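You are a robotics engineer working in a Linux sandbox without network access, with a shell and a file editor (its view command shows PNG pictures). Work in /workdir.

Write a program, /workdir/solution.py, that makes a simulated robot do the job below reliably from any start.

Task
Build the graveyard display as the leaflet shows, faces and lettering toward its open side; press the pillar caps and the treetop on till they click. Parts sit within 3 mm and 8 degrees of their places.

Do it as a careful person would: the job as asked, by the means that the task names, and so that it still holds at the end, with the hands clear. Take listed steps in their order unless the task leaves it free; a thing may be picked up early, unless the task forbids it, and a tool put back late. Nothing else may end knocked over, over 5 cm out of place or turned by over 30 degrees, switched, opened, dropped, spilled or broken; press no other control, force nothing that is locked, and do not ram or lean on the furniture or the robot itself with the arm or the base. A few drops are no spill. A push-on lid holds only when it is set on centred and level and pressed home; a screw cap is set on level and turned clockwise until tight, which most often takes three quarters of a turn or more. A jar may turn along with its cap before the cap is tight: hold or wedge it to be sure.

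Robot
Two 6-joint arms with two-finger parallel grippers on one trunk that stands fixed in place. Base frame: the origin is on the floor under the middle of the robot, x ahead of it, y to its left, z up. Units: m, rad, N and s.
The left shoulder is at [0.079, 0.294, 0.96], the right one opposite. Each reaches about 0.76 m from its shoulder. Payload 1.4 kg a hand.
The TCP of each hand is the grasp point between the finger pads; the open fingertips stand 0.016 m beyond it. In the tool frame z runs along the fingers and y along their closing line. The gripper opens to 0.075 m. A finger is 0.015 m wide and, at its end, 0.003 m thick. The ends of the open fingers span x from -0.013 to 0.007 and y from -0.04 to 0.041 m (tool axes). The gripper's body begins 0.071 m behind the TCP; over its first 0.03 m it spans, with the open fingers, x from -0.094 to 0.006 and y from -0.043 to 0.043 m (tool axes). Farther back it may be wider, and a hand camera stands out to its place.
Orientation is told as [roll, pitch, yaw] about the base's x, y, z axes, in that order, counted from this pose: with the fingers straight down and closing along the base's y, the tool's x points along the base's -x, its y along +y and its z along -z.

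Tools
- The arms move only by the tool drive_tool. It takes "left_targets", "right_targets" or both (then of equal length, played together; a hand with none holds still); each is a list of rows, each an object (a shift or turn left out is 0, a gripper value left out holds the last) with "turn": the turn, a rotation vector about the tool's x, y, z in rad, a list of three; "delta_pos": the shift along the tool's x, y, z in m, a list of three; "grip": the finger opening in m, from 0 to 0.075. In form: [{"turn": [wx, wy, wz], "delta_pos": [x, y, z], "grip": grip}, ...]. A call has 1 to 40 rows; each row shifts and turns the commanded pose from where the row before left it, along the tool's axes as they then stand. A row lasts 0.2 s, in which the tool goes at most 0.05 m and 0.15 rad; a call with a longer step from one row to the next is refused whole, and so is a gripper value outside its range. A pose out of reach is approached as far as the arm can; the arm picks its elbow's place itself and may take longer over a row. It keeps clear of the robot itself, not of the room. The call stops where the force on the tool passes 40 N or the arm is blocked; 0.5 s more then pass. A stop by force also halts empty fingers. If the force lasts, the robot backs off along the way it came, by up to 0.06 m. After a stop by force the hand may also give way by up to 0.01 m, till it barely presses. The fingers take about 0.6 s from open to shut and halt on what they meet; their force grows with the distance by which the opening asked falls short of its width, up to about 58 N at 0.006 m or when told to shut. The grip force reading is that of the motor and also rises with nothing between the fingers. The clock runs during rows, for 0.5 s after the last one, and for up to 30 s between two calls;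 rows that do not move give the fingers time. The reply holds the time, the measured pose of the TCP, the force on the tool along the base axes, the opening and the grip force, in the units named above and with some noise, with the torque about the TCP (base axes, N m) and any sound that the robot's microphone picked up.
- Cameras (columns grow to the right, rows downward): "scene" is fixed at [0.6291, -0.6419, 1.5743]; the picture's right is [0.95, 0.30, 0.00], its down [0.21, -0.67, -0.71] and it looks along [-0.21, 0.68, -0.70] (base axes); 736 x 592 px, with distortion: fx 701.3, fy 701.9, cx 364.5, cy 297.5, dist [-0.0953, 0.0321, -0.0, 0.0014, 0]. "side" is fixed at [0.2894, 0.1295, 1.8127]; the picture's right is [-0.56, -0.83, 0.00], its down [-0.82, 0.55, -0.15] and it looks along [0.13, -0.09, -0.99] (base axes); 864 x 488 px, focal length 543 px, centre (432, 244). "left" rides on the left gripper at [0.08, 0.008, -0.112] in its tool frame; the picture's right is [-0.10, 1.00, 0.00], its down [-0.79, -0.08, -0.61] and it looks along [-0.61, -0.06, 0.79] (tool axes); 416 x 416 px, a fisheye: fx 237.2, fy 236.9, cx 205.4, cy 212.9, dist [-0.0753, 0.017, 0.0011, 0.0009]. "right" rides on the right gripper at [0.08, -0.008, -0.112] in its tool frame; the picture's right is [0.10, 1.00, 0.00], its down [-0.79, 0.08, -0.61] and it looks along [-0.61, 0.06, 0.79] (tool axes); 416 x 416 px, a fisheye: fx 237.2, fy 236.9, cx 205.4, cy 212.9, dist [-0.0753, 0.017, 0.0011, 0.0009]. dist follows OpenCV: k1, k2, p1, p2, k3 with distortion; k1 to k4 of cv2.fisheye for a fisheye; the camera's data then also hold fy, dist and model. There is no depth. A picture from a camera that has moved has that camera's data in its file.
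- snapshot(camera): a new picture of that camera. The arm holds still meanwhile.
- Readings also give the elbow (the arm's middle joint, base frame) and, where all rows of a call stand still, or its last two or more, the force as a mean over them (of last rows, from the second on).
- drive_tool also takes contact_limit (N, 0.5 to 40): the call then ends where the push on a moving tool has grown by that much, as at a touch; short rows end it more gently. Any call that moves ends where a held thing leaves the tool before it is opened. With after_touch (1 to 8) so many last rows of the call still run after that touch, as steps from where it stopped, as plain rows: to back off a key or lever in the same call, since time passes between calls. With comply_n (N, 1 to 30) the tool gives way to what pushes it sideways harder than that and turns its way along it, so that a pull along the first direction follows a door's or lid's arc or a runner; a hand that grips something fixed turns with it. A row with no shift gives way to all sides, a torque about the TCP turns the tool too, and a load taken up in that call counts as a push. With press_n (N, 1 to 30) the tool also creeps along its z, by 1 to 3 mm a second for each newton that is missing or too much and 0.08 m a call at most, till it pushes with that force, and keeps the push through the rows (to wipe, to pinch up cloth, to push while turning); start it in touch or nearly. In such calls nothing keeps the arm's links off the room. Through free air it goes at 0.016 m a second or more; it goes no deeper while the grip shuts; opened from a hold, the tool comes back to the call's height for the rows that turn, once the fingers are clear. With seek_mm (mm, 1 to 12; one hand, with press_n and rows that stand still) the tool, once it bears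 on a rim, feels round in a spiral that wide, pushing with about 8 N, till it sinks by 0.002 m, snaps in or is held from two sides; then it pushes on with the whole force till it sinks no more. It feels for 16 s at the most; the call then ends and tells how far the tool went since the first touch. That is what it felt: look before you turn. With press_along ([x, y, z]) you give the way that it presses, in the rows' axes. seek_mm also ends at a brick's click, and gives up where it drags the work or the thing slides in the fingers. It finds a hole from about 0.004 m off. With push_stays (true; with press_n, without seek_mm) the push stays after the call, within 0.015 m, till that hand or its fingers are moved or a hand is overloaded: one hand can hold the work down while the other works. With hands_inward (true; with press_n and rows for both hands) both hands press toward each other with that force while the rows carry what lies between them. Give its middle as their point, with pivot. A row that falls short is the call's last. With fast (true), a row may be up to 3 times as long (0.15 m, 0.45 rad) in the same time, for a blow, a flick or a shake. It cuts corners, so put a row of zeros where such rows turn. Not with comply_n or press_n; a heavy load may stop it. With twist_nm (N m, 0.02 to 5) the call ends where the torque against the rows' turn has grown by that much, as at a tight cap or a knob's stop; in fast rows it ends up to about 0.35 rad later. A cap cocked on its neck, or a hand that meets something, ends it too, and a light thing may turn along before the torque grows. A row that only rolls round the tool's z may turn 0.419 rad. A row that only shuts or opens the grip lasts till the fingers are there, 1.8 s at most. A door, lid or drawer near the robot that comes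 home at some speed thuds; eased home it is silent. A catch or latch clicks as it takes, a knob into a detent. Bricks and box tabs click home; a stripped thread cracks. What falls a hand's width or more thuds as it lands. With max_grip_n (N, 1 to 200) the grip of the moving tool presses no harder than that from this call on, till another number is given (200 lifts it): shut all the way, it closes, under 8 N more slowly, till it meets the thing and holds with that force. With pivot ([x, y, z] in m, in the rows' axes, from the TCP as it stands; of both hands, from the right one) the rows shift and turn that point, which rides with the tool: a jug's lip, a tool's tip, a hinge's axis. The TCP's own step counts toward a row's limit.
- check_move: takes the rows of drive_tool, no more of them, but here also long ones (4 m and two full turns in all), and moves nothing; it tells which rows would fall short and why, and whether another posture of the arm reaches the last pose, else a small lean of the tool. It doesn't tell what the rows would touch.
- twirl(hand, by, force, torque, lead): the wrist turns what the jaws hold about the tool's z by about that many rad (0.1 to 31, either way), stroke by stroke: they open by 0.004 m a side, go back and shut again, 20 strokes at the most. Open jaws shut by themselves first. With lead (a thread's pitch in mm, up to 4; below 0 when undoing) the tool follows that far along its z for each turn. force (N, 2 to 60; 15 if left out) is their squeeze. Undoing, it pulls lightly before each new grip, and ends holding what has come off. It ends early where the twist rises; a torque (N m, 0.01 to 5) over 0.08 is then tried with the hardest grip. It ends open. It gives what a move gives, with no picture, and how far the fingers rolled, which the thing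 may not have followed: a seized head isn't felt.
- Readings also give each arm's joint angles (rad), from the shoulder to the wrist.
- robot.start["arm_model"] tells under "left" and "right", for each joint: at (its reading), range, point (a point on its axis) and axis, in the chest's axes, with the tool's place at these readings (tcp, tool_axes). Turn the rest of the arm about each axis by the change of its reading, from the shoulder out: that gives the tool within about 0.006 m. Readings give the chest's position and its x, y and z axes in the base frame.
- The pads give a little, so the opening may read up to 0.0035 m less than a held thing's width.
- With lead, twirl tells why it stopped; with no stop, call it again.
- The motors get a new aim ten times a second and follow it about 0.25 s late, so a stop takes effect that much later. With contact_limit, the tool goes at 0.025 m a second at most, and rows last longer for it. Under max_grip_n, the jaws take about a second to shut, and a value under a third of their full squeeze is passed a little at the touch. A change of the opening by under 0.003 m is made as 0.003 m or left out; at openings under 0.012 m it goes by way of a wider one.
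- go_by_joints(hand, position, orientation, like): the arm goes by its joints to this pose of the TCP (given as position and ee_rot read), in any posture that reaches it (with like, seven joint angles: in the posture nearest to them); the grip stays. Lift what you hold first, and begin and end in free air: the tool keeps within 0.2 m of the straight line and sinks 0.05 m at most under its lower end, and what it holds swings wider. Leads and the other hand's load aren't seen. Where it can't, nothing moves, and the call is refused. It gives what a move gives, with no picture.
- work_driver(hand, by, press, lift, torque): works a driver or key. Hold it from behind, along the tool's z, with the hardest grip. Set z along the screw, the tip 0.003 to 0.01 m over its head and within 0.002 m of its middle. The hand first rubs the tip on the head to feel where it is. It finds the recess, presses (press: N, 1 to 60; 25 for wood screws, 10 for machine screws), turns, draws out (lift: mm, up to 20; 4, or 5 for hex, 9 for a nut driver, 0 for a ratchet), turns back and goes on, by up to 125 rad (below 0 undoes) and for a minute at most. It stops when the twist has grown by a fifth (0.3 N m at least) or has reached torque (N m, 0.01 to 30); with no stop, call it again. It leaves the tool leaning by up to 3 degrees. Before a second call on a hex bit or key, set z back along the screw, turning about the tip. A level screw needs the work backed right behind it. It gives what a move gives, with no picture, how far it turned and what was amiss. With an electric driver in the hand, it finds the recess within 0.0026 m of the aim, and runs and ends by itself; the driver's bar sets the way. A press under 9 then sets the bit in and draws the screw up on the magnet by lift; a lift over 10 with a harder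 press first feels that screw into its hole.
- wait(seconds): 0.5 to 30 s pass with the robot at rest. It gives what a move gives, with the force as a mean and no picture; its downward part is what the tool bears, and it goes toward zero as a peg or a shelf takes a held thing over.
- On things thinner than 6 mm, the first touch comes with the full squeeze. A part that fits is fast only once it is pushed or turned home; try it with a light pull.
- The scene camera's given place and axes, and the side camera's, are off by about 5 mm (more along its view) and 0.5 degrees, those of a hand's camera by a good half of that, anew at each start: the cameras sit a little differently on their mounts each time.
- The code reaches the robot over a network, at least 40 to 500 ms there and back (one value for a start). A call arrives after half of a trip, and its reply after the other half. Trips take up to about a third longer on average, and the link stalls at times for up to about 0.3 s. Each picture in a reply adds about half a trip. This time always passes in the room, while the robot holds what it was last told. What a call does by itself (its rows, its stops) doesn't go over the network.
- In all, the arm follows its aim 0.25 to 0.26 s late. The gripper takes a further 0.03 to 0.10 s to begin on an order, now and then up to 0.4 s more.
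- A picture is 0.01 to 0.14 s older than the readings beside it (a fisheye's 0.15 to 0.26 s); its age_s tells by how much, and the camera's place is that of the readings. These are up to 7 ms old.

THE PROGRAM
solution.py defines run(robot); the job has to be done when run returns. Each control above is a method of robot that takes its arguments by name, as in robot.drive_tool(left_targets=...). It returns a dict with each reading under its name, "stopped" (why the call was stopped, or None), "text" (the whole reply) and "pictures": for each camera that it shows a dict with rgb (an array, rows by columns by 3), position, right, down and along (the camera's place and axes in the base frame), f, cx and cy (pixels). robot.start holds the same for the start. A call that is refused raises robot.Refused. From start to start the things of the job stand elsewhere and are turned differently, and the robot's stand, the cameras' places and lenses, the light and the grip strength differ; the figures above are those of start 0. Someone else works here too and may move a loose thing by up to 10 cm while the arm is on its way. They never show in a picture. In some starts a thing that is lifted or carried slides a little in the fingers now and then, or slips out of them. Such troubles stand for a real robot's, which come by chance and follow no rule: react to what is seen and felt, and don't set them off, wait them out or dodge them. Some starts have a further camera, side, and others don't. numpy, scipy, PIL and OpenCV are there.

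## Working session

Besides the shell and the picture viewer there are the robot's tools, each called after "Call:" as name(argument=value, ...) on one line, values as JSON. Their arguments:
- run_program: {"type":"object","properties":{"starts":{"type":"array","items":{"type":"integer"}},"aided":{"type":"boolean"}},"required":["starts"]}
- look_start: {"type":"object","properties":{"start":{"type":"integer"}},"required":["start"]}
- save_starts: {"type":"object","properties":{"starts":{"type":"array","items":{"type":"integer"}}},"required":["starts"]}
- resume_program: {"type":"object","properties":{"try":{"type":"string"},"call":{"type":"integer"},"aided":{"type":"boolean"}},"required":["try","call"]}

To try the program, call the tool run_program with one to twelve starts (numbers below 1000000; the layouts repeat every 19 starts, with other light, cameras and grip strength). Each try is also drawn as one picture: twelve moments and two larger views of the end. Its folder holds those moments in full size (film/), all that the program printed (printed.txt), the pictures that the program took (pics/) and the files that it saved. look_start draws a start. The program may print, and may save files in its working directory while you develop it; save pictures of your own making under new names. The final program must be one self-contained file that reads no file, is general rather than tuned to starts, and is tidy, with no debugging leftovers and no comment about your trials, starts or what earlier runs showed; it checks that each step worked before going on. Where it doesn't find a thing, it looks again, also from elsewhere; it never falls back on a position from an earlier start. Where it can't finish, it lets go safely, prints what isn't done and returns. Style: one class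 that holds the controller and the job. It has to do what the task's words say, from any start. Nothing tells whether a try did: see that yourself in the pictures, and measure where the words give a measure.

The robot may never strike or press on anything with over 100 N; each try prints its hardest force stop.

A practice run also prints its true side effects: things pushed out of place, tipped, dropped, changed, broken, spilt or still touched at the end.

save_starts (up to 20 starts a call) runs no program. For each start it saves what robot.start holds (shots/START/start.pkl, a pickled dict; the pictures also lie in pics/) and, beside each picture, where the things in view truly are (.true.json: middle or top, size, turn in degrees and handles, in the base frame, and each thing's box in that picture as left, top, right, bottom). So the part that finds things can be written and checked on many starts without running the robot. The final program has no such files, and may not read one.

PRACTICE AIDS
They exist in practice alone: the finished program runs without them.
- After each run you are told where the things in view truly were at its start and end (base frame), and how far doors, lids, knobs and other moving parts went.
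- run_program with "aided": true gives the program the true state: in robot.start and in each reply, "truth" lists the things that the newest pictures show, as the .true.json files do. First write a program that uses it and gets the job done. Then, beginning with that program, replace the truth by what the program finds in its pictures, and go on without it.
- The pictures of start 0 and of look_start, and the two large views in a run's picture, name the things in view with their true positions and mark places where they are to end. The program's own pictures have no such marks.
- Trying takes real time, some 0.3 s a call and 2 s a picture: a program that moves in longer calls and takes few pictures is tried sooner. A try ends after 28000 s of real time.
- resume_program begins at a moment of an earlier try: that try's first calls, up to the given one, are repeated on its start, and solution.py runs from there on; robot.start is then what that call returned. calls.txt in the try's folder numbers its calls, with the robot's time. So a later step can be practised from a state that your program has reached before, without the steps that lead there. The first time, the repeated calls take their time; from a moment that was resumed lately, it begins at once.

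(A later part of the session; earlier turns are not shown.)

```bash
cd /workdir; cat src/a_geometry.py src/b_things.py src/d_arms.py
```

```text
from collections import Counter
from itertools import islice, product
from types import SimpleNamespace as Record

import cv2
import numpy as np
from scipy.linalg import block_diag
from scipy.ndimage import maximum_filter
from scipy.sparse.csgraph import shortest_path
from scipy.spatial import ConvexHull
from scipy.spatial.transform import Rotation

cv2.setNumThreads(1)
MM = 0.001
DEG = np.pi / 180
UNITS = np.array([MM, MM, MM, DEG, DEG, DEG])
UP = np.array([0.0, 0.0, 1.0])


# ---------------------------------------------------------------- rigid motions

def turn(vector):
    return cv2.Rodrigues(np.asarray(vector, float))[0]


def turn_vector(matrix):
    return Rotation.from_matrix(matrix).as_rotvec()


def rot_x(a):
    c, s = np.cos(a), np.sin(a)
    return np.array([[1, 0, 0], [0, c, -s], [0, s, c]])


def rot_y(a):
    c, s = np.cos(a), np.sin(a)
    return np.array([[c, 0, s], [0, 1, 0], [-s, 0, c]])


def rot_z(a):
    c, s = np.cos(a), np.sin(a)
    return np.array([[c, -s, 0], [s, c, 0], [0, 0, 1]])


def pose(position=(0, 0, 0), rotation=None):
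    out = np.eye(4)
    out[:3, 3] = position
    if rotation is not None:
        out[:3, :3] = rotation
    return out


def inverse(a):
    return pose(-a[:3, :3].T @ a[:3, 3], a[:3, :3].T)


def apply(a, points):
    return np.asarray(points) @ a[:3, :3].T + a[:3, 3]


def nudged(a, step):
    """The pose shifted by step[:3] and turned about its own origin by step[3:], in outer axes."""
    return pose(a[:3, 3] + step[:3], turn(step[3:]) @ a[:3, :3])


def difference(a, b):
    """The step that nudges b into a."""
    return np.r_[a[:3, 3] - b[:3, 3], turn_vector(a[:3, :3] @ b[:3, :3].T)]


def shifted(a, shift):
    return pose(a[:3, 3] + shift, a[:3, :3])


def turned_about(a, point, vector):
    rotation = turn(vector)
    return pose(point + rotation @ (a[:3, 3] - point), rotation @ a[:3, :3])


def least_turn(start, end):
    """The rotation vector that takes one direction to another."""
    axis = np.cross(start, end)
    return np.arctan2(norm(axis), np.dot(start, end)) * (axis / norm(axis) if norm(axis) > 1e-9 else np.array([1.0, 0, 0]))


def skew(v):
    return np.array([[0, -v[2], v[1]], [v[2], 0, -v[0]], [-v[1], v[0], 0]])


def norm(v):
    return float(np.linalg.norm(v))


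def wrap(angle, period=2 * np.pi):
    return (angle + period / 2) % period - period / 2


def yaw_of(a):
    return np.arctan2(a[1, 0] - a[0, 1], a[0, 0] + a[1, 1])


def lean_of(a):
    return np.arccos(np.clip(a[2, 2], -1, 1))


PEGS = np.array([(-38, -2), (-36, -42), (6, -46), (42, -6)])


def plinth_shape():
    pockets = [block(i * 68, j * 68, 18.8, 18.8, 4, 18) for i in (-1, 1) for j in (-1, 1)]
    pockets += [block(4, 38, 31, 10.8, 4, 18), block(42, 38, 13, 8.8, 4, 18), block(4, 4, 25.2, 33.2, 4, 18),
                lathe([(8.5, 4), (8.5, 18)], -36, 36)]
    return model([solid(block(0, 0, 168, 168, 0, 16), "grass", [solid(pocket, "bare") for pocket in pockets]),
                  solid(block(0, -74, 84.3, 13.3, 15, 16.3), "label"), solid(block(0, -74, 77, 5.5, 15, 16.35), "text")]
                 + [solid(lathe([(2.7, 15), (2.7, 25.2), (2, 27)], x, y, 12), "peg") for x, y in PEGS])


def pillar_shape():
    grooves = [solid(block(s * 10.1, 0, 10, 5.2, 11.8, 70), "groove") for s in (-1, 1)]
    grooves += [solid(block(0, s * 10.1, 5.2, 10, 11.8, 70), "groove") for s in (-1, 1)]
    return model([solid(block(0, 0, 18, 18, 0, 10.6), "stone"),
                  solid(block(0, 0, 17.7, 17.7, 9.6, 57.2), "stone", grooves),
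                  solid(lathe([(4.3, 56), (4.3, 61.3), (1.9, 64.3)], sides=10), "stone")])


def cap_shape():
    return model([solid(lathe([(11.5, 0), (11.7, 5), (11.3, 7.4), (3, 8.8)], sides=16), "stone",
                        [solid(lathe([(4.2, -3), (4.2, 7)], sides=10), "groove")]),
                  solid(egg((0, 0, 16), (6.65, 6.65, 6.5)), "stone")])


def headstone_shape():
    outline = [(15 * np.cos(a), 39.7 + 14.9 * np.sin(a)) for a in np.linspace(0, np.pi, 9)] + [(15, 0), (-15, 0)]
    return model([solid([(x, y, z) for x, z in outline for y in (-5, 5)], "stone"),
                  solid(block(0, -5, 21, 0.2, 37.3, 44.4), "writing")])


def cross_shape():
    return model([solid(block(0, 0, 12, 8, 0, 57.5), "stone"), solid(block(0, 0, 28, 8, 37, 46), "stone")])


def trunk_shape():
    return model([solid(lathe([(7.6, 0), (7.6, 13.6), (6, 61.4)], sides=14), "bark"),
                  solid(lathe([(2.8, 60), (2.8, 68.3), (0.8, 71)], sides=10), "bark")])


def treetop_shape():
    boughs = [[(-3.7, 1.2, 13.5), (-9.6, 7.8, 28.4), (-9.8, 10.3, 33.9), (-16.3, 12, 47.2)],
              [(5.9, 4.1, 16.9), (11.4, 6.1, 26.4), (15.5, 6.4, 35.1), (20.3, 10.3, 42.7)],
              [(0.6, -3.9, 15.7), (1.4, -9.7, 23.1), (-1.4, -12.9, 33.5), (0.5, -19.4, 41.5)]]
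    twigs = [[(-10.5, 5.4, 25.8), (-17.3, 2.4, 28.9), (-21.9, 1, 35.7)], [(-10, 9, 32.6), (-4.8, 10.2, 38.4), (0.7, 12, 47.8)],
             [(14.8, 5, 31.9), (11.5, 0, 39.9), (11.4, -3.3, 47.8)], [(-1.5, -11.9, 35), (-3.7, -8.6, 39), (-7.1, -5, 48.4)],
             [(0.1, -9.5, 24.7), (8.7, -15.7, 28.7), (12.5, -19, 35.3)]]
    solids = [solid(lathe([(8.2, 0), (8.5, 3.5), (8.4, 12.3), (3.6, 20.6)], sides=14), "bark",
                    [solid(lathe([(3.8, -3), (3.8, 10)], sides=10), "soil")])]
    for lines, radii in ((boughs, (3.2, 2.7, 1.95, 0.95)), (twigs, (1.6, 1.2, 0.55))):
        solids += [solid(limb(line[i], line[i + 1], radii[i], radii[i + 1], 6), "bark")
                   for line in lines for i in range(len(line) - 1)]
    return model(solids)


def mound_shape():
    moss = np.array(lathe([(1, 20.5), (1, 24), (0.71, 26.5)], sides=12)) * (12, 16.1, 1)
    return model([solid(block(0, 0, 23.8, 32, 0, 21.5), "soil"), solid(moss, "moss")])


def pumpkin_shape(paint, radii, height, top):
    profile = zip(radii, np.array([0, 0.13, 0.36, 0.6, 0.85, 1]) * height)
    return model([solid(lathe(profile, sides=14), paint),
                  solid(lathe([(2.6, height - 2), (1.6, top)], sides=6), "stalk")])


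def ghost_shape():
    sheet = solid(lathe([(11.8, 0), (9.7, 27), (8.8, 33), (6.5, 37), (3.5, 39)], sides=16), "white")
    eyes = [solid(egg((s * 3.85, -8.3, 28.9), (1.7, 1.2, 2.2), 6), "ink") for s in (-1, 1)]
    return model([sheet, solid(egg((0, -9.5, 21.9), (1.8, 1.2, 2.5), 6), "ink")] + eyes)


def doll_shape():
    solids = [solid(lathe([(11, 0), (11.5, 3), (10.4, 11), (7.3, 20.5)], sides=14), "dress"),
              solid(egg((0, -0.2, 32.1), (10.5, 10.5, 10.5)), "white"),
              solid(egg((0, 0, 0), (13.3, 12.8, 9.1)) @ rot_x(-0.75).T + (0, 4.5, 35.9), "hair"),
              solid(lathe([(10.5, 21), (9.5, 24)], sides=10), "white"),
              solid(egg((0, -10.6, 32.9), (1.5, 1, 1.3), 6), "hair")]
    for s in (-1, 1):
        solids += [solid(limb((s * 9.6, -1.4, 17.7), (s * 10.5, -7.4, 9.4), 2.3, 2.3, 6), "white"),
                   solid(limb((s * 5.8, -6, 4.2), (s * 7.9, -16, 3.9), 3.1, 3.1, 6), "white"),
                   solid(egg((s * 8, -17, 4.6), (3.1, 2.6, 4.6), 6), "ink"),
                   solid(egg((s * 3.9, -9, 35.3), (1.3, 1, 1.3), 6), "ink")]
    return model(solids)


def fence_shape():
    solids = [solid(block(s * 59.7, 0, 5.6, 3.6, 0, 44), "iron") for s in (-1, 1)]
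    solids += [solid(block(0, 0, 123, 4, low, high), "iron") for low, high in ((4, 8), (30, 33.3))]
    for x in np.arange(-5, 6) * 9.83:
        solids += [solid(block(x, 0, 1.9, 1.9, 4, 39.2), "iron"),
                   solid(block(x, 0, 3.9, 1.9, 39, 39.2) + [(x, 0, 44)], "iron")]
    return model(solids)


def rack_shape():
    slots = [solid(block(0, k * 38.2, 128, 5.6, 4, 30), "bare") for k in (-1, 0, 1)]
    return model([solid(block(0, 0, 142.6, 107.4, 0, 14.6), "wood", slots)])


def stand_shape():
    slots = [block(-51.9, 0, 31.4, 11, 4, 30), block(7.5, 0, 14, 9, 4, 30), lathe([(8.7, 4), (8.7, 30)], 61.8, 0, 14)]
    return model([solid(block(0, 0, 156, 40, 0, 13), "wood", [solid(slot, "bare") for slot in slots])])


def leaflet_shape(x=0.0, y=0.0):
    """A leaning card on its easel, from the middle of its foot."""
    card = [(x + i * 210, y + j + 99 * k, 280 * k) for i in (-1, 1) for j in (0, 3) for k in (0, 1)]
    return model([solid(card, "paper"), solid(block(x, y + 68, 420, 130, 0, 3) + card[1::2], "other")])


def bench_shape():
    """The table, the wall and the other kit, from the middle of the fence rack."""
    return model([solid(block(500, -2, 1250, 500, -30, 0), "table"), solid(block(500, 455, 2400, 400, -100, 900), "other"),
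                  solid(block(533.5, -102.5, 47, 195, 0, 14), "wood"), solid(block(533, -125, 22, 130, 14, 32), "other"),
                  solid(lathe([(4, 14), (4, 95)], 533, -18, 6), "wood"), solid(egg((533, -18, 106), (19, 19, 23), 8), "other"),
                  solid(block(840, -95, 520, 270, 0, 35), "other"), solid(block(840, -40, 400, 110, 0, 90), "other")]
                 + leaflet_shape(740, 110).solids)


def hand_shape(side, gap):
    """The two fingers and their slides, in the tool's frame."""
    def section(z, outer, far, inner):
        return [(x, y, z) for x in (6.3, far) for y in (inner, outer)]

    def slab(x0, x1, y0, y1, z0, z1):
        return [(x, y, z) for x in (x0, x1) for y in (y0, y1) for z in (z0, z1)]

    def finger(points, s):
        return solid([(x, side * s * (gap / MM / 2 + y), z) for x, y, z in points], "hand")

    solids = []
    knuckle = section(-4.3, 5.3, -20.9, 0.6)
    for s, upper in ((1, section(-51.3, 24, -59.5, 3.2) + section(-70.7, 24.5, -75.5, 4.2)),
                     (-1, section(-55.1, 25.8, -62.6, 3.4) + section(-62.7, 25.3, -68.9, 3.8))):
        solids += [finger(section(15.5, 2.75, -4.8, 0.4) + section(9.3, 4.5, -10.9, 0.5) + knuckle, s),
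                   finger(knuckle + upper, s)]
    return model(solids + [finger(slab(7, -12, -34.6, 5, -64.5, -70.7), 1), finger(slab(7, -12, -34.6, -6, -70.7, -78), 1),
                           finger(slab(-80, 0, 4, 24.5, -70.7, -66.7), 1)])


PALM = model([solid(block(-40, 0, 96, 92, -99, -73), "hand"), solid(lathe([(33, -95), (33, -170)], -44, 0, 12), "hand")])


BEAM = model([solid(block(60, 0, 270, 900, 815, 900), "hand"), solid(lathe([(45, 900), (45, 1900)], 10, 0, 8), "hand")])
BENCH = bench_shape()
FURNITURE = model(bench_shape().solids[1:])
OPEN_TABLE = model([solid(block(700, 0, 1000, 2000, 710, 740), "table")])
TABLE = 0.74
ROUND = 24
X, Y, Z = np.eye(3)


def make_kind(name, shape, turns, pinches=(), rests=(), rights=0, bulk=None, rough=0.2, face=()):
    """turns: in how many yaws it looks the same. pinches: middle, yaw of the closing line (None for any) and width.

    rests: what points up when it lies on the table. rights: from what lean, in degrees, it falls upright.
    face: marks that tell its front, as dark spots, plain spots beside them, their normal and their contrast."""
    return Record(name=name, shape=shape, turns=turns, pinches=pinches, rights=rights, bulk=bulk or shape, grasps=None,
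                  rough=rough * MM, face=face,
                  rests=[np.array(up) / norm(up) for up in (Z, *rests)], points=skin(bulk or shape, 0.006),
                  dots=dotted(shape, 240 if shape.radius < 0.06 else 900))


def upright_pinches(heights, yaw, width):
    return [((0, 0, z), yaw, width) for z in heights]


KINDS = {kind.name: kind for kind in [
    make_kind("plinth", plinth_shape(), 1, [((*(a + b) / 2, 24), np.arctan2(*(b - a)[::-1]) / DEG, norm(b - a) + 5.4)
                                            for a, b in zip(PEGS, PEGS[1:])], rough=0.08),
    make_kind("rack", rack_shape(), 2), make_kind("stand", stand_shape(), 1), make_kind("leaflet", leaflet_shape(), 1),
    make_kind("yellow pumpkin", pumpkin_shape("yellow", (7.5, 9.8, 11.3, 11.2, 9.2, 5), 18.3, 23.6), ROUND,
              upright_pinches([8], None, 23), [X, (1, 0, -1)], 20, rough=0.4),
    make_kind("orange pumpkin", pumpkin_shape("orange", (8, 12.3, 14.7, 14.6, 12, 5), 23.5, 28.8), ROUND,
              upright_pinches([11], None, 30), [X, (1, 0, -1)], 20, rough=0.4),
    make_kind("mound", mound_shape(), 2, upright_pinches([10, 19.5], 0, 24) + upright_pinches([10, 19.5], 90, 32),
              [X, Y, -Z], 20, rough=0.3),
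    make_kind("cross", cross_shape(), 2, upright_pinches([26, 41, 51], 90, 8) + upright_pinches([26, 53], 0, 12)
              + [((0, y, 41.5), 0, 28) for y in (0, -3, 3)], [Y]),
    make_kind("headstone", headstone_shape(), 1, upright_pinches([28, 42], 90, 10) + upright_pinches([22], 0, 30)
              + [((0, y, 34), 0, 30) for y in (0, -3, 3)],
              [X, -X, Y, -Y], face=[([(x, -5, z) for x in np.arange(-9, 10, 1.5) for z in (38.5, 41, 43.5)],
                                     [(x, -5, z) for x in np.arange(-8, 9, 2) for z in (21, 24, 47.5)], -Y, 0.16)]),
    make_kind("doll", doll_shape(), 1, upright_pinches([15.5], None, 22), [X, -X, -Y, (0, 1, 0.2)],
              bulk=model([solid(lathe([(11.5, 0), (11.5, 20), (10, 38), (5, 45)], sides=16), "dress"),
                          solid(block(0, -10, 21, 16, 0, 7), "white")]), rough=0.5),
    make_kind("ghost", ghost_shape(), 1, upright_pinches([12, 20], None, 22), [X, -X, Y, -Y], rough=0.4,
              face=[([(x, y, z)], [(0.9 * x, 0.9 * y, z + 4.5), (x, y, z - 4.5), (x - 3.8, y + 1, z), (x + 3.8, y + 1, z)],
                     np.array([x, y, 2]) / norm([x, y, 2]), 0.6)
                    for x, y, z in ((-3.85, -8.9, 28.9), (3.85, -8.9, 28.9), (0, -10.3, 21.9))]),
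    make_kind("trunk", trunk_shape(), ROUND, upright_pinches([26, 40, 54], None, 14), [X]),
    make_kind("pillar", pillar_shape(), 4, upright_pinches([24, 37, 49], 0, 18), [X]),
    make_kind("fence", fence_shape(), 2, [((x, 0, z), 90, 4) for x in (0, -30, 30) for z in (32, 38)], [Y],
              bulk=model([solid(block(0, 0, 125, 4, 0, 44), "iron")]), rough=0.12),
    make_kind("cap", cap_shape(), ROUND, upright_pinches([7], None, 23.4), [X, (0.9, 0, -0.42)], 30),
    make_kind("treetop", treetop_shape(), 1, upright_pinches([6], None, 17),
              [(-0.06, -0.99, 0.1), (0.89, 0.44, 0.1), (-0.8, 0.6, 0.1)], rough=0.4)]}


def make_seat(name, kind, x, y, z, depth, yaw=0, on=(), base="plinth"):
    """A place for a part on a base: how deep the part goes in, and the seats whose parts carry it."""
    return Record(name=name, kind=KINDS[kind], place=pose(np.array([x, y, z]) * MM, rot_z(yaw * DEG)),
                  depth=depth * MM, on=on, base=base, clicks=kind in ("cap", "treetop"))


CORNERS = {"back left": (-68, 68), "back right": (68, 68), "front left": (-68, -68), "front right": (68, -68)}
SEATS = [make_seat(kind, kind, x, y, z, 12 if z == 4 else 11) for kind, x, y, z in (
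    ("yellow pumpkin", -36, -42, 16), ("orange pumpkin", 42, -6, 16), ("mound", 4, 4, 4), ("cross", 42, 38, 4),
    ("headstone", 4, 38, 4), ("doll", 6, -46, 16), ("ghost", -38, -2, 16), ("trunk", -36, 36, 4))]
SEATS += [make_seat(corner + " pillar", "pillar", x, y, 4, 12) for corner, (x, y) in CORNERS.items()]
SEATS += [make_seat("back fence", "fence", 0, 68, 16, 45.5, 0, ("back left pillar", "back right pillar")),
          make_seat("left fence", "fence", -68, 0, 16, 45.5, 90, ("front left pillar", "back left pillar")),
          make_seat("right fence", "fence", 68, 0, 16, 45.5, 90, ("front right pillar", "back right pillar"))]
SEATS += [make_seat(corner + " cap", "cap", x, y, 61.5, 7.2, 0, (corner + " pillar",)) for corner, (x, y) in CORNERS.items()]
SEATS += [make_seat("treetop", "treetop", -36, 36, 65.4, 9.6, 0, ("trunk",))]

SLOTS = [make_seat(f"slot {k + 2}", "fence", 0, k * 38.2, 4, 10.6, base="rack") for k in (-1, 0, 1)]
SLOTS += [make_seat(kind + " slot", kind, x, 0, 4, 9, base="stand") for kind, x in (("headstone", -51.9), ("cross", 7.5), ("trunk", 61.8))]

RACK_PLAY = np.array([1.5, 0.5, 0, 2, 0, 0.2])
STAND_ON_BENCH = pose((0.3885, 0.003, 0))
LANDMARKS = dotted(model([solid(block(215, -85, 680, 330, -1, 0), "table"), BENCH.solids[2]] + KINDS["rack"].shape.solids
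                         + moved(KINDS["stand"].shape.solids, STAND_ON_BENCH)), 2400)
LEAFLET_FOOT = dotted(model([solid([(i * 210, j + 35 * k, 99 * k) for i in (-1, 1) for j in (0, 1) for k in (0, 1)], "paper")]), 1500)
# ---------------------------------------------------------------- the arms

JOINT_LOW = np.array([-2.583, -1.536, 0.035, -1.536, 0.035, -2.059])
JOINT_HIGH = np.array([3.019, 2.059, 3.054, 1.536, 3.107, 2.059])
JOINT_READINGS = [0, 1, 3, 4, 5, 6]
JOINT_LAG = np.array([4.0, 16.0, 10.0, 9.5, 9.5, 7.3]) * 1e-3
JOINT_PLAY = np.array([2.7, 1.5, 1.5, 1.5, 1.5, 1.5]) * 1e-3
DRIFT = np.diag(np.repeat([0.3 * MM, 0.001], 3) ** 2)
UPPER_ARM, FOREARM, ELBOW_BEND = 0.264, np.hypot(0.245, 0.06), np.arctan2(0.06, 0.245)
WRIST_TO_TOOL = np.array([0.044, 0, 0.1664])
LINKS = np.array([pose(offset) for offset in ((0, 0, 0), (0.02, 0, 0), (0, 0, UPPER_ARM), (-0.06, 0, 0.245),
                                              (0, 0, 0.074), (0, 0, 0), WRIST_TO_TOOL)])
JOINT_AXES = np.array([2, 1, 1, 1, 0, 2])
JOINT_STIFFNESS = np.array([80.0, 80.0, 75.0, 10.0, 10.0, 10.0])
LINK_MASSES = [(1, (0, 0, 0.13), 1.2), (2, (-0.05, 0, 0.12), 0.9), (3, (0, 0, 0.06), 0.4), (4, (0, 0, 0.03), 0.35),
               (5, (0.005, 0, 0.07), 0.7)]
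CAMERA_MOUNTS = {1: pose((0.08, 0.008, -0.1116), turn((-0.4950, -0.5468, 1.6012))),
                 -1: pose((0.08, -0.008, -0.1116), turn((-0.5330, -0.4824, 1.4158)))}
DOWNWARD = np.diag([-1.0, 1.0, -1.0])

# What lies between a joint's reading and its true angle, in mrad, as mean and spread: wander with the
# posture, offset, sag per N m, play against the last motion, and play taken up by the wrist's weight.
FLAW_MEANS = np.r_[np.zeros(12), 0.74, 0, 5, 6, -2.7, -0.8, -0.1, -0.4, -1.2, -0.8, 2.2, 0.9, 0.7] * 1e-3
FLAW_SPREADS = np.r_[0.6, 0.6, 0.7, 1.5, 1.5, 1.5, 7, 9, 9, 40, 25, 40, 0.3, 0.7, 1.4, 6, 0.9, 0.5, 0.4, 0.6, 0.8, 0.8,
                     1, 0.7, 0.7] * 1e-3


def arm_root(side):
    return pose((0.06, 0.3 * side, 0.96))


def arm_frames(side, q):
    """The frames of the six joints and of the tool, from the arm's root, for one or many sets of angles."""
    angles = (np.asarray(q) - [0, 0, 0, 0, np.pi / 2, 0]) * [-side, 1, 1, 1, -side, -side]
    frames = np.broadcast_to(LINKS, angles.shape[:-1] + LINKS.shape).copy()
    joints, i, j = np.arange(6), (JOINT_AXES + 1) % 3, (JOINT_AXES + 2) % 3
    frames[..., joints, i, i] = frames[..., joints, j, j] = np.cos(angles)
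    frames[..., joints, j, i], frames[..., joints, i, j] = np.sin(angles), -np.sin(angles)
    for k in range(1, 7):
        frames[..., k, :, :] = frames[..., k - 1, :, :] @ frames[..., k, :, :]
    return frames


def joint_axes(side, frames):
    return np.array([-side * UP, frames[1, :3, 1], frames[2, :3, 1], frames[3, :3, 1], -side * frames[4, :3, 0],
                     -side * frames[5, :3, 2]])


def arm_jacobian(side, frames):
    axes = joint_axes(side, frames)
    return np.vstack([np.cross(axes, frames[6, :3, 3] - frames[:6, :3, 3]).T, axes.T])


def solve_arm(side, tools):
    """Joint angles for tool poses given from the arm's root, and how much the stretched arm has to spare."""
    turns = tools[..., :3, :3]
    wrist = tools[..., :3, 3] - turns @ WRIST_TO_TOOL
    bearing = np.arctan2(wrist[..., 1], wrist[..., 0])
    c, s = np.cos(bearing)[..., None], np.sin(bearing)[..., None]
    ahead, across = c * turns[..., 0, :] + s * turns[..., 1, :], c * turns[..., 1, :] - s * turns[..., 0, :]
    swing = np.arcsin(np.clip(-across[..., 2], -1, 1))
    pitch = np.arctan2(ahead[..., 2], turns[..., 2, 2]) % (2 * np.pi)
    roll = np.arctan2(across[..., 0], across[..., 1])
    x = np.hypot(wrist[..., 0], wrist[..., 1]) - 0.02 - 0.074 * np.sin(pitch)
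    y = wrist[..., 2] - 0.074 * np.cos(pitch)
    span = np.hypot(x, y)
    bend = np.arccos(np.clip((span ** 2 - UPPER_ARM ** 2 - FOREARM ** 2) / (2 * UPPER_ARM * FOREARM), -1, 1))
    shoulder = np.arctan2(x, y) - np.arctan2(FOREARM * np.sin(bend), UPPER_ARM + FOREARM * np.cos(bend))
    q = np.stack([-side * bearing, shoulder, bend + ELBOW_BEND, pitch - shoulder - bend - ELBOW_BEND,
                  np.pi / 2 - side * swing, -side * roll], -1)
    return q, UPPER_ARM + FOREARM - span


def flaw_table(side, q, way):
    """The matrix that turns an arm's flaws into errors of its joint angles."""
    frames = arm_frames(side, q)
    moments = np.zeros((6, 3))
    for link, centre, mass in LINK_MASSES:
        moments[:link + 1] += 9.81 * mass * (apply(frames[link], centre) - frames[:link + 1, :3, 3])
    axes = joint_axes(side, frames)
    load = moments[:, 0] * axes[:, 1] - moments[:, 1] * axes[:, 0]
    return np.hstack([np.eye(6), np.eye(6), np.diag(load)[:, 1:5], np.diag(way), np.diag(np.tanh(load / 0.03))[:, 3:]])


def hand_turn(bearing, tilt):
    """A hand that points down, then is tilted so that its fingers reach out toward the bearing."""
    return rot_z(bearing) @ rot_y(-tilt) @ DOWNWARD


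def lever(offset):
    """The matrix that carries a nudge about one point over to a point this far from it."""
    out = np.eye(6)
    out[:3, 3:] = -skew(offset)
    return out


def both(rotation):
    return np.kron(np.eye(2), rotation)
```

```bash
cd /workdir; cat src/d_grasps.py src/e_core.py
```

```text
# ---------------------------------------------------------------- room for the arm

def row_of_balls(start, end, radius, count):
    return np.c_[np.linspace(start, end, count), np.full(count, radius)] * MM


def finger_balls(fine):
    """Balls (x, y, z, radius) that cover the finger on the tool's +y side when the hand is shut."""
    tip, stem = hand_shape(1, 0).solids[:2]
    groups = [(skin(model([tip]), 0.0035 if fine else 0.01), 0), (skin(model([stem]), 0.009 if fine else 0.02), 1.5 * MM)]
    return np.vstack([np.c_[points, np.full(len(points), radius)] for points, radius in groups]
                     + [row_of_balls((-70, y, -67), (-96, y, -67), 6, 4) for y in (8, 20)])


FINGER_BALLS = {fine: finger_balls(fine) for fine in (False, True)}
PALM_BALLS = np.vstack([row_of_balls((-2, y, -81), (-88, y, -81), 12, 6) for y in (-34, -12, 12, 34)]
                       + [row_of_balls((-44, 0, -100), (-44, 0, -175), 32, 4), row_of_balls((-82, 0, -98), (0, 0, 0), 18, 1)])
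LINK_BALLS = [(1, row_of_balls((0, 0, 130), (0, 0, 264), 42, 4)), (2, row_of_balls((-55, 0, 30), (-60, 0, 245), 38, 7)),
              (3, row_of_balls((0, 0, 40), (-62, 0, 68), 43, 2))]


def hand_balls(sides, gap, fine):
    """Balls that cover the hand, with the camera as it sits on the given sides, in the tool's frame."""
    finger = FINGER_BALLS[fine] + [0, gap / 2, 0, 0]
    cameras = [row_of_balls((-10, 0, -112), (75, 8 * side, -121), 8, 9) for side in sides]
    cameras += [row_of_balls((88.5, 9 * side, -123), (0, 0, 0), 17, 1) for side in sides]
    return np.vstack([finger, finger * [1, -1, 1, 1], PALM_BALLS] + cameras)


def carried(places, balls):
    """The middles of the balls for each of many poses, as x, y and z tables."""
    rows = np.moveaxis(places[:, :3], 1, 0).astype(np.float32)
    return rows @ np.c_[balls[:, :3], np.ones(len(balls))].T.astype(np.float32)


def make_obstacle(shape, place, margin=0.0):
    solids = moved(shape.solids, place)
    lows, highs = (np.array([pick(part.corners, 0) for part in solids]) for pick in (np.min, np.max))
    return Record(solids=solids, lows=lows, highs=highs, margin=margin)


def clearance(middles, radii, obstacles, horizon=0.02):
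    """For each row of balls, the least room between them and the obstacles, up to a horizon."""
    room = np.full(middles.shape[1], horizon)
    low, high = (middles - radii).min(2), (middles + radii).max(2)
    for obstacle in obstacles:
        reach = horizon + obstacle.margin
        start, end = obstacle.lows.min(0)[:, None] - reach, obstacle.highs.max(0)[:, None] + reach
        rows = np.flatnonzero(np.all((high > start) & (low < end), 0))
        if not len(rows):
            continue
        near = middles[:, rows]
        row, ball = np.nonzero(np.all((near + radii > start[..., None]) & (near - radii < end[..., None]), 0))
        points = near[:, row, ball]
        gaps = np.full(len(row), reach)
        for part, start, end in zip(obstacle.solids, obstacle.lows, obstacle.highs):
            boxed = np.maximum(start[:, None] - points, points - end[:, None]).max(0) - radii[ball]
            close = np.flatnonzero(boxed < gaps)
            outside = (part.normals @ points[:, close] - part.offsets[:, None]).max(0) - radii[ball[close]]
            gaps[close] = np.minimum(gaps[close], np.maximum(outside, boxed[close]))
        np.minimum.at(room, rows[row], gaps - obstacle.margin)
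    return room


# ---------------------------------------------------------------- grasps

PAD_SPOTS = np.array([(-0.5, 0, 10.5), (-2, 0, 4), (0.3, 0, 13.5)]) * MM
OPENING = 9 * MM
WIDE = 75 * MM
STAND_OFF = 45 * MM
HOVER = 26 * MM
FINGERTIPS = np.array([0.75, 0, 15.5]) * MM
FORK = np.array([0, -1.5, 20.5]) * MM
FORK_PRESSES = np.array([pose(FORK, hand_turn(yaw * DEG, 15 * DEG)) @ pose(-FINGERTIPS) for yaw in (0, 180, 50, 230, 117, 297)])
FENCE_HOLDS = np.array([pose((x, 0, 0.035), hand_turn(yaw * DEG, tilt * DEG)) @ pose(-PAD_SPOTS[0])
                        for x, yaw, tilt in product((-0.03, 0, 0.03), (0, 180), (0, 20, 40))])
FENCE_LEANS = (0, -8, 8, -14, 14, -20, 20, -26, 26, -32, 32)


def grasp_table(kind):
    """All ways to pinch a kind, by family and variant. Any variant of a family leaves the thing held alike."""
    if kind.grasps:
        return kind.grasps
    leans = FENCE_LEANS if kind.name == "fence" else (0,)
    variants = np.array([(2 * np.pi * k / kind.turns, lean * DEG) for k in range(kind.turns) for lean in leans])
    spins = np.array([pose(rotation=rot_z(spin)) for spin in variants[:, 0]])
    families = []
    for middle, yaw, width in kind.pinches:
        yaws = np.arange(12, 372, 15) if yaw is None else np.arange(yaw, yaw + 360, 90 if kind.turns == 4 else 180)
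        for closing in yaws[yaws - yaws[0] < 360 / kind.turns]:
            for tilt in np.arange(-180, 180, 10):
                for spot in PAD_SPOTS[:2 if kind.name in ("fence", "treetop") else 3]:
                    attitude = hand_turn((closing - 90) * DEG, tilt * DEG)
                    tools = [pose(np.multiply(middle, MM), rot_x(lean * DEG) @ attitude) @ pose(-spot) for lean in leans]
                    families.append((tools, width * MM, spot))
    tools = spins @ np.tile([family[0] for family in families], (1, kind.turns, 1, 1))
    widths, spots = (np.array([family[k] for family in families]) for k in (1, 2))
    openings = widths[:, None] + OPENING + 0.024 * np.abs(np.sin(variants[:, 1]))
    costs = (spots[:, 2:] > 12 * MM) + np.abs(variants[:, 1]) / (8 * DEG)
    own = [make_obstacle(kind.bulk, np.eye(4))]
    for width in np.unique(widths):
        rows = np.flatnonzero(widths == width)
        for gap, back, needed in ((width + OPENING, 0, 1.5), (width + OPENING, 0.012, 1.5), (width + OPENING, 0.026, 1.5),
                                  (width, 0, -1.6)):
            balls = hand_balls((-1, 1), gap, True)
            room = clearance(carried(tools[rows, 0] @ pose((0, 0, -back)), balls), balls[:, 3], own, 0.002)
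            costs[rows[room < needed * MM]] = np.inf
    kept = np.isfinite(costs[:, 0])
    held = spins @ tools[:, :1]
    middles = held[:, 0, :3, 3] + (held[:, 0, :3, :3] @ spots[..., None])[..., 0]
    costs += np.abs(middles) @ np.array([[8], [250 * (kind.name != "plinth")], [0]])
    kind.grasps = Record(tools=tools[kept], held=held[kept], openings=openings[kept], costs=costs[kept],
                         widths=widths[kept], spots=spots[kept], leaning=variants[:, 1] != 0)
    return kind.grasps


def make_move(arm, grasps, family, variant):
    return Record(arm=arm, choice=(family, variant), width=grasps.widths[family], spot=grasps.spots[family],
                  grasp=grasps.tools[family, variant], held=grasps.held[family, variant],
                  opening=grasps.openings[family, variant], leaning=grasps.leaning[variant])


def approaches(tools, rise):
    """The tool poses, and poses on the ways to them along the fingers and from above."""
    return np.array([tools] + [way for k in (0.4, 1) for way in (tools @ pose(-Z * k * STAND_OFF), pose(Z * k * rise) @ tools)])


def resting(shape, rotation, x, y, floor=TABLE):
    """The pose of a shape that is turned so and lies on a floor with its middle over x, y."""
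    middle = rotation @ shape.middle
    return pose((x - middle[0], y - middle[1], floor - (shape.corners @ rotation[2]).min()), rotation)


# ---------------------------------------------------------------- the controller and the job

class Builder:
    """Builds the graveyard display. One filter estimates the arms' flaws and the places of all things."""

    def __init__(self, robot):
        self.robot = robot
        self.covariance = np.zeros((0, 0))
        self.frames = []
        self.seated = {}
        self.reserved = []
        self.mirages = []
        self.clicks = self.drags = 0
        self.busy = None
        self.surveyed = False
        self.audited = set()
        self.chance = np.random.default_rng(0)
        self.arms = [self.add_arm("left", 1), self.add_arm("right", -1)]
        self.things = [self.add_thing(KINDS[name]) for name in ("rack", "stand", "leaflet", "plinth")]
        self.rack, self.stand, self.leaflet, self.plinth = self.things
        self.parts = [self.add_thing(seat.kind) for seat in SEATS]
        self.things += self.parts
        self.read(robot.start)

    # ------------------------------------------------------------ estimation

    def add_state(self, covariance):
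        first = len(self.covariance)
        self.covariance = block_diag(self.covariance, covariance)
        return slice(first, len(self.covariance))

    def add_frame(self, parent, place, spreads):
        frame = Record(slot=self.add_state(np.diag(np.square(spreads))), parent=parent, place=place)
        self.frames.append(frame)
        return frame

    def add_arm(self, name, side):
        start = self.robot.start
        angles = np.array(start[name + "_joint angles"])[JOINT_READINGS]
        arm = Record(slot=self.add_state(np.diag(FLAW_SPREADS ** 2)), name=name, side=side, flaws=FLAW_MEANS.copy(),
                     angles=angles, command=angles, doubt=DRIFT * 30, way=np.zeros(6), bias=np.zeros(3), held=None,
                     lens=make_lens(start["pictures"][name]), table=None, parked=False, pinch=None, grasp=None)
        arm.root = self.add_frame(None, nudged(arm_root(side), np.array([0, 0, 0, 0, -0.011, 0])),
                                  [1 * MM, 1 * MM, 3 * MM, 0.007, 0.007, 0.001])
        arm.camera = self.add_frame(arm, CAMERA_MOUNTS[side], [3.5 * MM, 3.5 * MM, 4.5 * MM, 0.005, 0.005, 0.005])
        return arm

    def add_thing(self, kind):
        thing = self.add_frame(None, np.eye(4), np.zeros(6))
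        thing.kind, thing.shape, thing.lost, thing.faced, thing.fast = kind, kind.shape, True, False, False
        thing.failures, thing.searches, thing.signs = 0, 0, np.zeros(len(FACE_SPINS))
        return thing

    def locate(self, frame):
        """The pose of a frame (of an arm: its tool) in the room, and how it depends on the filter's state."""
        if frame is None:
            return np.eye(4), np.zeros((6, len(self.covariance)))
        if hasattr(frame, "angles"):
            table = flaw_table(frame.side, frame.angles, frame.way)
            joints = arm_frames(frame.side, frame.angles + table @ frame.flaws)
            parent, local, own = frame.root, joints[6], arm_jacobian(frame.side, joints) @ table
        else:
            parent, local, own = frame.parent, frame.place, np.eye(6)
        base, jacobian = self.locate(parent)
        place = base @ local
        jacobian = lever(place[:3, 3] - base[:3, 3]) @ jacobian
        jacobian[:, frame.slot] = both(base[:3, :3]) @ own
        return place, jacobian

    def where(self, frame):
        return self.locate(frame)[0]

    def relate(self, origin, frame):
        """Like locate, but as seen from another frame."""
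        base, base_jacobian = self.locate(origin)
        place, jacobian = self.locate(frame)
        return (inverse(base) @ place,
                both(base[:3, :3].T) @ (jacobian - lever(place[:3, 3] - base[:3, 3]) @ base_jacobian))

    def attach(self, thing, parent):
        thing.place, jacobian = self.relate(parent, thing)
        thing.parent = parent
        self.covariance[thing.slot] = jacobian @ self.covariance
        self.covariance[:, thing.slot] = self.covariance @ jacobian.T

    def loosen(self, thing, spreads, about=None):
        """Allow that a thing has moved by so much (mm and degrees), turning about a point in its parent's frame."""
        back = lever(np.zeros(3) if about is None else thing.place[:3, 3] - about)
        spreads = np.multiply(spreads, UNITS) * (RACK_PLAY if thing.parent is self.rack else 1)
        self.covariance[thing.slot, thing.slot] += back @ np.diag(spreads ** 2) @ back.T

    def reset(self, thing, parent, place, spreads, about=None):
        thing.parent, thing.place, thing.lost = parent, place, False
        self.covariance[thing.slot] = self.covariance[:, thing.slot] = 0
        self.loosen(thing, spreads, about)

    def fuse(self, sightings):
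        """Take in sightings: each gives evidence on the pose of a frame as seen from its origin."""
        information = block_diag(*[s.information for s in sightings])
        total = np.zeros(len(self.covariance))
        for _ in range(3):
            relations = [self.relate(s.origin, s.frame) for s in sightings]
            jacobian = np.vstack([r[1] for r in relations])
            pull = np.concatenate([s.pull + s.information @ difference(s.place, r[0])
                                   for s, r in zip(sightings, relations)])
            shared = self.covariance @ jacobian.T
            gain = shared @ np.linalg.inv(np.eye(len(pull)) + information @ jacobian @ shared)
            step = gain @ (pull + information @ jacobian @ total) - total
            total += step
            for arm in self.arms:
                arm.flaws += step[arm.slot]
            for frame in self.frames:
                frame.place = nudged(frame.place, step[frame.slot])
            if np.abs(step).max() < 0.003:
                break
        self.covariance -= gain @ information @ shared.T
        self.covariance = (self.covariance + self.covariance.T) / 2

    # ------------------------------------------------------------ readings and motion

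    def read(self, reply):
        self.clicks += "snap" in reply.get("text", "")
        for arm in self.arms:
            name = arm.name + "_"
            angles = np.array(reply[name + "joint angles"])[JOINT_READINGS]
            arm.position = np.array(reply[name + "position"]) - arm_root(arm.side)[:3, 3]
            frames = arm_frames(arm.side, angles)
            slope = arm_jacobian(arm.side, frames)[:3]
            angles = angles + slope.T @ np.linalg.solve(slope @ slope.T + 0.01 * np.eye(3),
                                                        arm.position - arm.bias - frames[6, :3, 3])
            change = angles - arm.angles
            if np.abs(change).max() > 0.003 or norm(slope @ change) > 0.4 * MM:
                arm.way = np.clip(arm.way + change / JOINT_PLAY * (np.abs(change) > 0.001), -1, 1)
                arm.angles = angles
                self.wander(arm, np.exp(-norm(change) / 0.6))
            arm.gap = reply[name + "finger_gap"]
            arm.squeeze = reply[name + "grip_force"]
            arm.force = np.array(reply.get(name + "mean force") or reply[name + "ft_force"])

    def wander(self, arm, kept):
        own = slice(arm.slot.start, arm.slot.start + 6)
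        arm.flaws[:6] *= kept
        self.covariance[own] *= kept
        self.covariance[:, own] *= kept
        self.covariance[own, own] += np.diag((1 - kept * kept) * FLAW_SPREADS[:6] ** 2)

    def readings_for(self, arm, tool):
        """The joint readings at which the tool truly has this pose, coming from where it is."""
        q = solve_arm(arm.side, inverse(arm.root.place) @ tool)[0]
        way = np.clip(arm.way + (q - self.posture(arm)) / 0.002, -1, 1)
        return q - flaw_table(arm.side, q - arm.flaws[6:12], way) @ arm.flaws

    def send(self, arm, commands, grip=None, **options):
        """Drive through commanded joint angles, one row each."""
        poses = [arm_frames(arm.side, q)[6] for q in [arm.command] + list(commands)]
        steps = [inverse(a) @ b for a, b in zip(poses, poses[1:])]
        rows = [{"delta_pos": step[:3, 3].round(7).tolist(), "turn": turn_vector(step[:3, :3]).round(7).tolist()}
                for step in steps]
        if grip is not None:
            rows[0]["grip"] = float(grip)
        reply = self.robot.drive_tool(**{arm.name + "_targets": rows}, **options)
        arm.command = commands[-1]
        self.read(reply)
        return reply

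    def follow(self, arm, path, rest=0, free=True, **options):
        """Move along joint readings, one row each, leading each joint by its friction."""
        way = np.sign(arm.command - arm.angles)
        commands, before, run = [], arm.angles, np.zeros(6)
        for i, q in enumerate(path):
            ahead = path[min(i + 2, len(path) - 1)] - before
            way = np.where(np.abs(ahead) > 0.002, np.sign(ahead), way)
            run = np.where(way * (q - before) >= 0, run, 0) + q - before
            commands.append(q + way * JOINT_LAG)
            before = q
        arm.doubt = arm.doubt + DRIFT * (1 + 8 * norm(path[-1] - arm.angles))
        commands = self.paced(arm, commands) + commands[-1:] * rest
        for first in range(0, len(commands), 40):
            reply = self.send(arm, commands[first:first + 40], **options)
            self.note("reply", reply)
            if reply["stopped"] or "out of reach" in reply["text"]:
                arm.command, arm.doubt = arm.angles + arm.way * JOINT_LAG * (not reply["stopped"]), 400 * DRIFT
                if arm.held and "left the tool" in reply["text"]:
                    self.attach(arm.held, None)
                    self.lose(arm.held)
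                    arm.held = None
                    raise RuntimeError("a part slipped out of the fingers")
                return reply
        if free and len(path) + rest > 3:
            self.learn_drift(arm, arm.angles - path[-1], (np.where(np.abs(run) > 0.015, 0.3, 1.0) * JOINT_LAG + 0.001) ** 2)
        return reply

    @staticmethod
    def learn_drift(arm, error, noise):
        """From the joints' error after a free move, correct what the robot is taken to hold as its command."""
        slope = arm_jacobian(arm.side, arm_frames(arm.side, arm.angles))
        spread = arm.doubt + slope @ np.diag(noise) @ slope.T
        surprise = slope @ error @ np.linalg.solve(spread, slope @ error)
        gain = arm.doubt @ np.linalg.inv(spread) * min(1.0, 25 / (surprise + 1e-9))
        arm.command = arm.command + np.linalg.solve(slope.T @ slope + 1e-5 * np.eye(6), slope.T @ gain @ slope @ error)
        arm.doubt = arm.doubt - gain @ arm.doubt

    @staticmethod
    def paced(arm, commands):
        """The commands, with others put in where a step is too long for a row."""
        out = [arm.command]
        for q in commands:
            start = out[-1]
            for count in range(1, 99):
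                between = np.linspace(start, q, count + 1)
                poses = [arm_frames(arm.side, b)[6] for b in between]
                steps = np.array([difference(a, b) for a, b in zip(poses, poses[1:])])
                if np.linalg.norm(steps[:, :3], axis=1).max() < 0.045 and np.linalg.norm(steps[:, 3:], axis=1).max() < 0.14:
                    break
            out += list(between[1:])
        return out[1:]

    def glide(self, arm, tool, rows=4, rest=0, **options):
        """Move the tool to a pose in a straight line, easing in."""
        start = self.where(arm)
        step = difference(tool, start)
        shares = np.sin(np.linspace(0, np.pi / 2, rows + 1)[1:])
        return self.follow(arm, [self.readings_for(arm, nudged(start, k * step)) for k in shares], rest, **options)

    def land(self, arm, tool, point, lift, rest=1):
        """Come down on a pose from a little off it, turning about a point on the way.

        Every joint then moves enough for its friction to act alike each time."""
        goal = solve_arm(arm.side, inverse(arm.root.place) @ tool)[0]
        axes = joint_axes(arm.side, arm.root.place @ arm_frames(arm.side, goal))[3:]
        starts = np.array([shifted(turned_about(tool, point, 1.8 * DEG * np.dot(signs, axes)), lift)
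                           for signs in product((-1, 1), repeat=3)])
        postures, strain = self.strain(arm, starts)
        moving = np.minimum(np.abs(postures - goal) / JOINT_LAG, 3).min(1)
        if self.where(arm)[2, 3] < tool[2, 3]:
            self.glide(arm, shifted(self.where(arm), 0.7 * lift), 2, free=False)
        self.glide(arm, starts[np.argmax(moving - 0.2 * np.minimum(strain, 50))], 3, free=False)
        self.glide(arm, tool, 8, rest, free=False)

    def press(self, arm, angles, force, point):
        """Command what makes the joints' springs push with this force at a point of the tool."""
        frames = arm.root.place @ arm_frames(arm.side, self.posture(arm))
        torques = (lever(point - frames[6, :3, 3]) @ arm_jacobian(arm.side, frames))[:3].T @ force
        goal = angles + torques / JOINT_STIFFNESS
        reply = self.send(arm, self.paced(arm, np.linspace(arm.command, goal, 4)[1:]) + [goal] * 2)
        if reply["stopped"]:
            arm.command, arm.doubt = arm.angles, 400 * DRIFT
        return reply

    def set_grip(self, arm, gap, **options):
        return self.send(arm, [arm.command], grip=gap, **options)

    # ------------------------------------------------------------ seeing

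    def snapshot(self, arm):
        picture = self.robot.snapshot(camera=arm.name)["pictures"][arm.name]
        tool = inverse(arm_root(arm.side)) @ given_pose(picture) @ inverse(CAMERA_MOUNTS[arm.side])
        arm.angles, arm.bias = solve_arm(arm.side, tool)[0], arm.position - tool[:3, 3]
        view = self.blank_view(arm, self.where(arm.camera), arm.gap + 1.2 * MM * bool(arm.held))
        view.image = picture["rgb"].astype(np.float32)
        if arm.table is None:
            arm.table = table_tone(view.image, view.usable)
        view.table, view.traits = arm.table, traits_of(view.image, arm.table)
        view.bare = likeness(view.traits, 0).astype(np.float32)
        return view

    @staticmethod
    def blank_view(arm, camera, gap):
        lens, tool = arm.lens, inverse(arm.camera.place)
        palm = draw(lens, [Record(shape=PALM, place=tool)], (0, 0, lens.width, lens.height), False)[1][0]
        return Record(arm=arm, lens=lens, pose=camera, hand=Record(shape=hand_shape(arm.side, gap), place=tool, prior=None),
                      usable=lens.usable & (cv2.dilate((palm > 0).astype(np.uint8), np.ones((15, 15))) == 0))

    def scene(self, view, without=()):
        """The hand and all known bodies, in the camera's frame."""
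        bodies = [(thing.shape, self.where(thing)) for thing in self.things if not thing.lost and thing not in without]
        bodies += [(BEAM, np.eye(4))] + ([(OPEN_TABLE, np.eye(4))] if self.rack.lost else [(BENCH, self.where(self.rack))])
        return [view.hand] + [Record(shape=shape, place=inverse(view.pose) @ place) for shape, place in bodies]

    def study_hand(self, view):
        """Find how the camera sits on the hand from the fingers in its picture."""
        arm, place = view.arm, view.hand.place
        hand = Record(shape=view.hand.shape, place=place, prior=(place, np.diag(np.array([0.004] * 3 + [0.005] * 3) ** -2)),
                      roughness=lambda _: np.diag(np.array([0.5 * MM] * 3 + [0.003] * 3) ** 2))
        match(view, [hand], (40, 150, 390, 370), [5, 5, 4, 3, 2, 2, 1, 1, 0, 0, 0])
        self.fuse([sighting(arm.camera, arm, **vars(hand.evidence))])
        view.hand.place = inverse(arm.camera.place)

    def fit(self, view, thing):
        """Fit one thing's model to a view, starting from what the filter expects."""
        arm, lens = view.arm, view.lens
        expected, jacobian = self.relate(arm.camera, thing)
        spread = jacobian @ self.covariance @ jacobian.T + np.diag(np.array([0.3 * MM] * 3 + [0.003] * 3) ** 2)
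        values, vectors = np.linalg.eigh(spread)
        steps, place = (vectors * np.sqrt(values)).T, expected
        doubt = max(np.abs(to_pixels(lens, apply(nudged(place, step), thing.shape.frame))
                           - to_pixels(lens, apply(place, thing.shape.frame))).mean() for step in steps)
        if doubt > 3.5:
            steps = steps @ (both(view.pose[:3, :3]) @ lever(place[:3, :3] @ thing.shape.middle)).T
            place = inverse(view.pose) @ climb([view], thing.kind.dots, (view.pose @ place)[None], steps, self.chance, 90)[0]
            doubt = 2 + 0.05 * doubt
        box = pixel_box(lens, apply(place, thing.shape.frame), 8 + 4 * doubt)
        if box is None:
            return None
        own, scenery = list(thing.shape.solids), []
        for other in self.things:
            if other.parent is thing and not other.lost:
                own += moved(other.shape.solids, other.place)
            elif other is not thing and not other.lost:
                seen = inverse(view.pose) @ self.where(other)
                if pixel_box(lens, apply(seen, other.shape.frame), 0, box):
                    scenery += moved(other.shape.solids, seen)
        body = Record(shape=model(moved(own, np.eye(4))), place=place, prior=(expected, np.linalg.inv(2 * spread)),
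                      roughness=lambda place: model_spread(thing, place))
        bodies = [body, view.hand] + ([Record(shape=model(scenery), place=np.eye(4), prior=None)] if scenery else [])
        copy = match(view, bodies, box, [level for level in (6, 4, 4, 3, 2, 2, 1.5) if level < 2.5 * doubt] + [1, 0.5, 0, 0])
        mine = (copy.spread.get(1, 0) > 0.3) & view.usable[box[1]:box[3], box[0]:box[2]]
        if mine.sum() < 30:
            return None
        found = sighting(arm.camera, thing, **vars(body.evidence))
        gain, covered, _ = support([view], thing.kind.dots, (view.pose @ body.place)[None])[:, 0]
        step = difference(body.place, expected)
        found.copy, found.backing = copy, gain / (covered + 1)
        found.misfit = float(np.mean(np.log1p(copy.misfit[mine] / 6)))
        found.surprise = float(np.sqrt(step @ np.linalg.solve(spread, step)))
        return found

    def track(self, view, thing, slack, about=None):
        """Update a thing's pose from a view, allowing for a move by the slack if need be. Tells whether it is there."""
        view.pose = self.where(view.arm.camera)
        expect(view, self.scene(view, self.parts + [thing]))
        found = self.fit(view, thing)
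        if found and (found.misfit > 0.8 or found.surprise > 4.5 or found.backing < -0.1):
            self.loosen(thing, slack, about)
            found = self.fit(view, thing)
        self.note("track", view, thing, found)
        if found and found.misfit < 0.9 and found.backing > -0.1:
            self.fuse([found])
            view.pose = self.where(view.arm.camera)
            return True
        return False

    def in_sight(self, view, thing):
        """How many pixels of a thing the view should show, as last expected."""
        return 0 if thing.lost else support([view], thing.kind.dots, self.where(thing)[None])[1, 0]

    def notice_gaps(self, view):
        """Count parts as lost if the view shows the bare ground in their places."""
        expect(view, self.scene(view, self.parts))
        for thing in self.parts:
            if not thing.lost and not thing.fast and thing.parent not in self.arms:
                gain, covered, _ = support([view], thing.kind.dots, self.where(thing)[None])[:, 0]
                if gain < -0.62 * covered - 15:
                    self.note("gap", thing, gain, covered)
                    self.lose(thing)

    def lose(self, thing):
        thing.lost, thing.faced, thing.fast, thing.searches, thing.signs = True, False, False, 0, np.zeros(len(FACE_SPINS))
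        self.unseat(thing)

    def unseat(self, thing):
        self.seated = {name: other for name, other in self.seated.items() if other is not thing}

    def note(self, *what):
        pass
```

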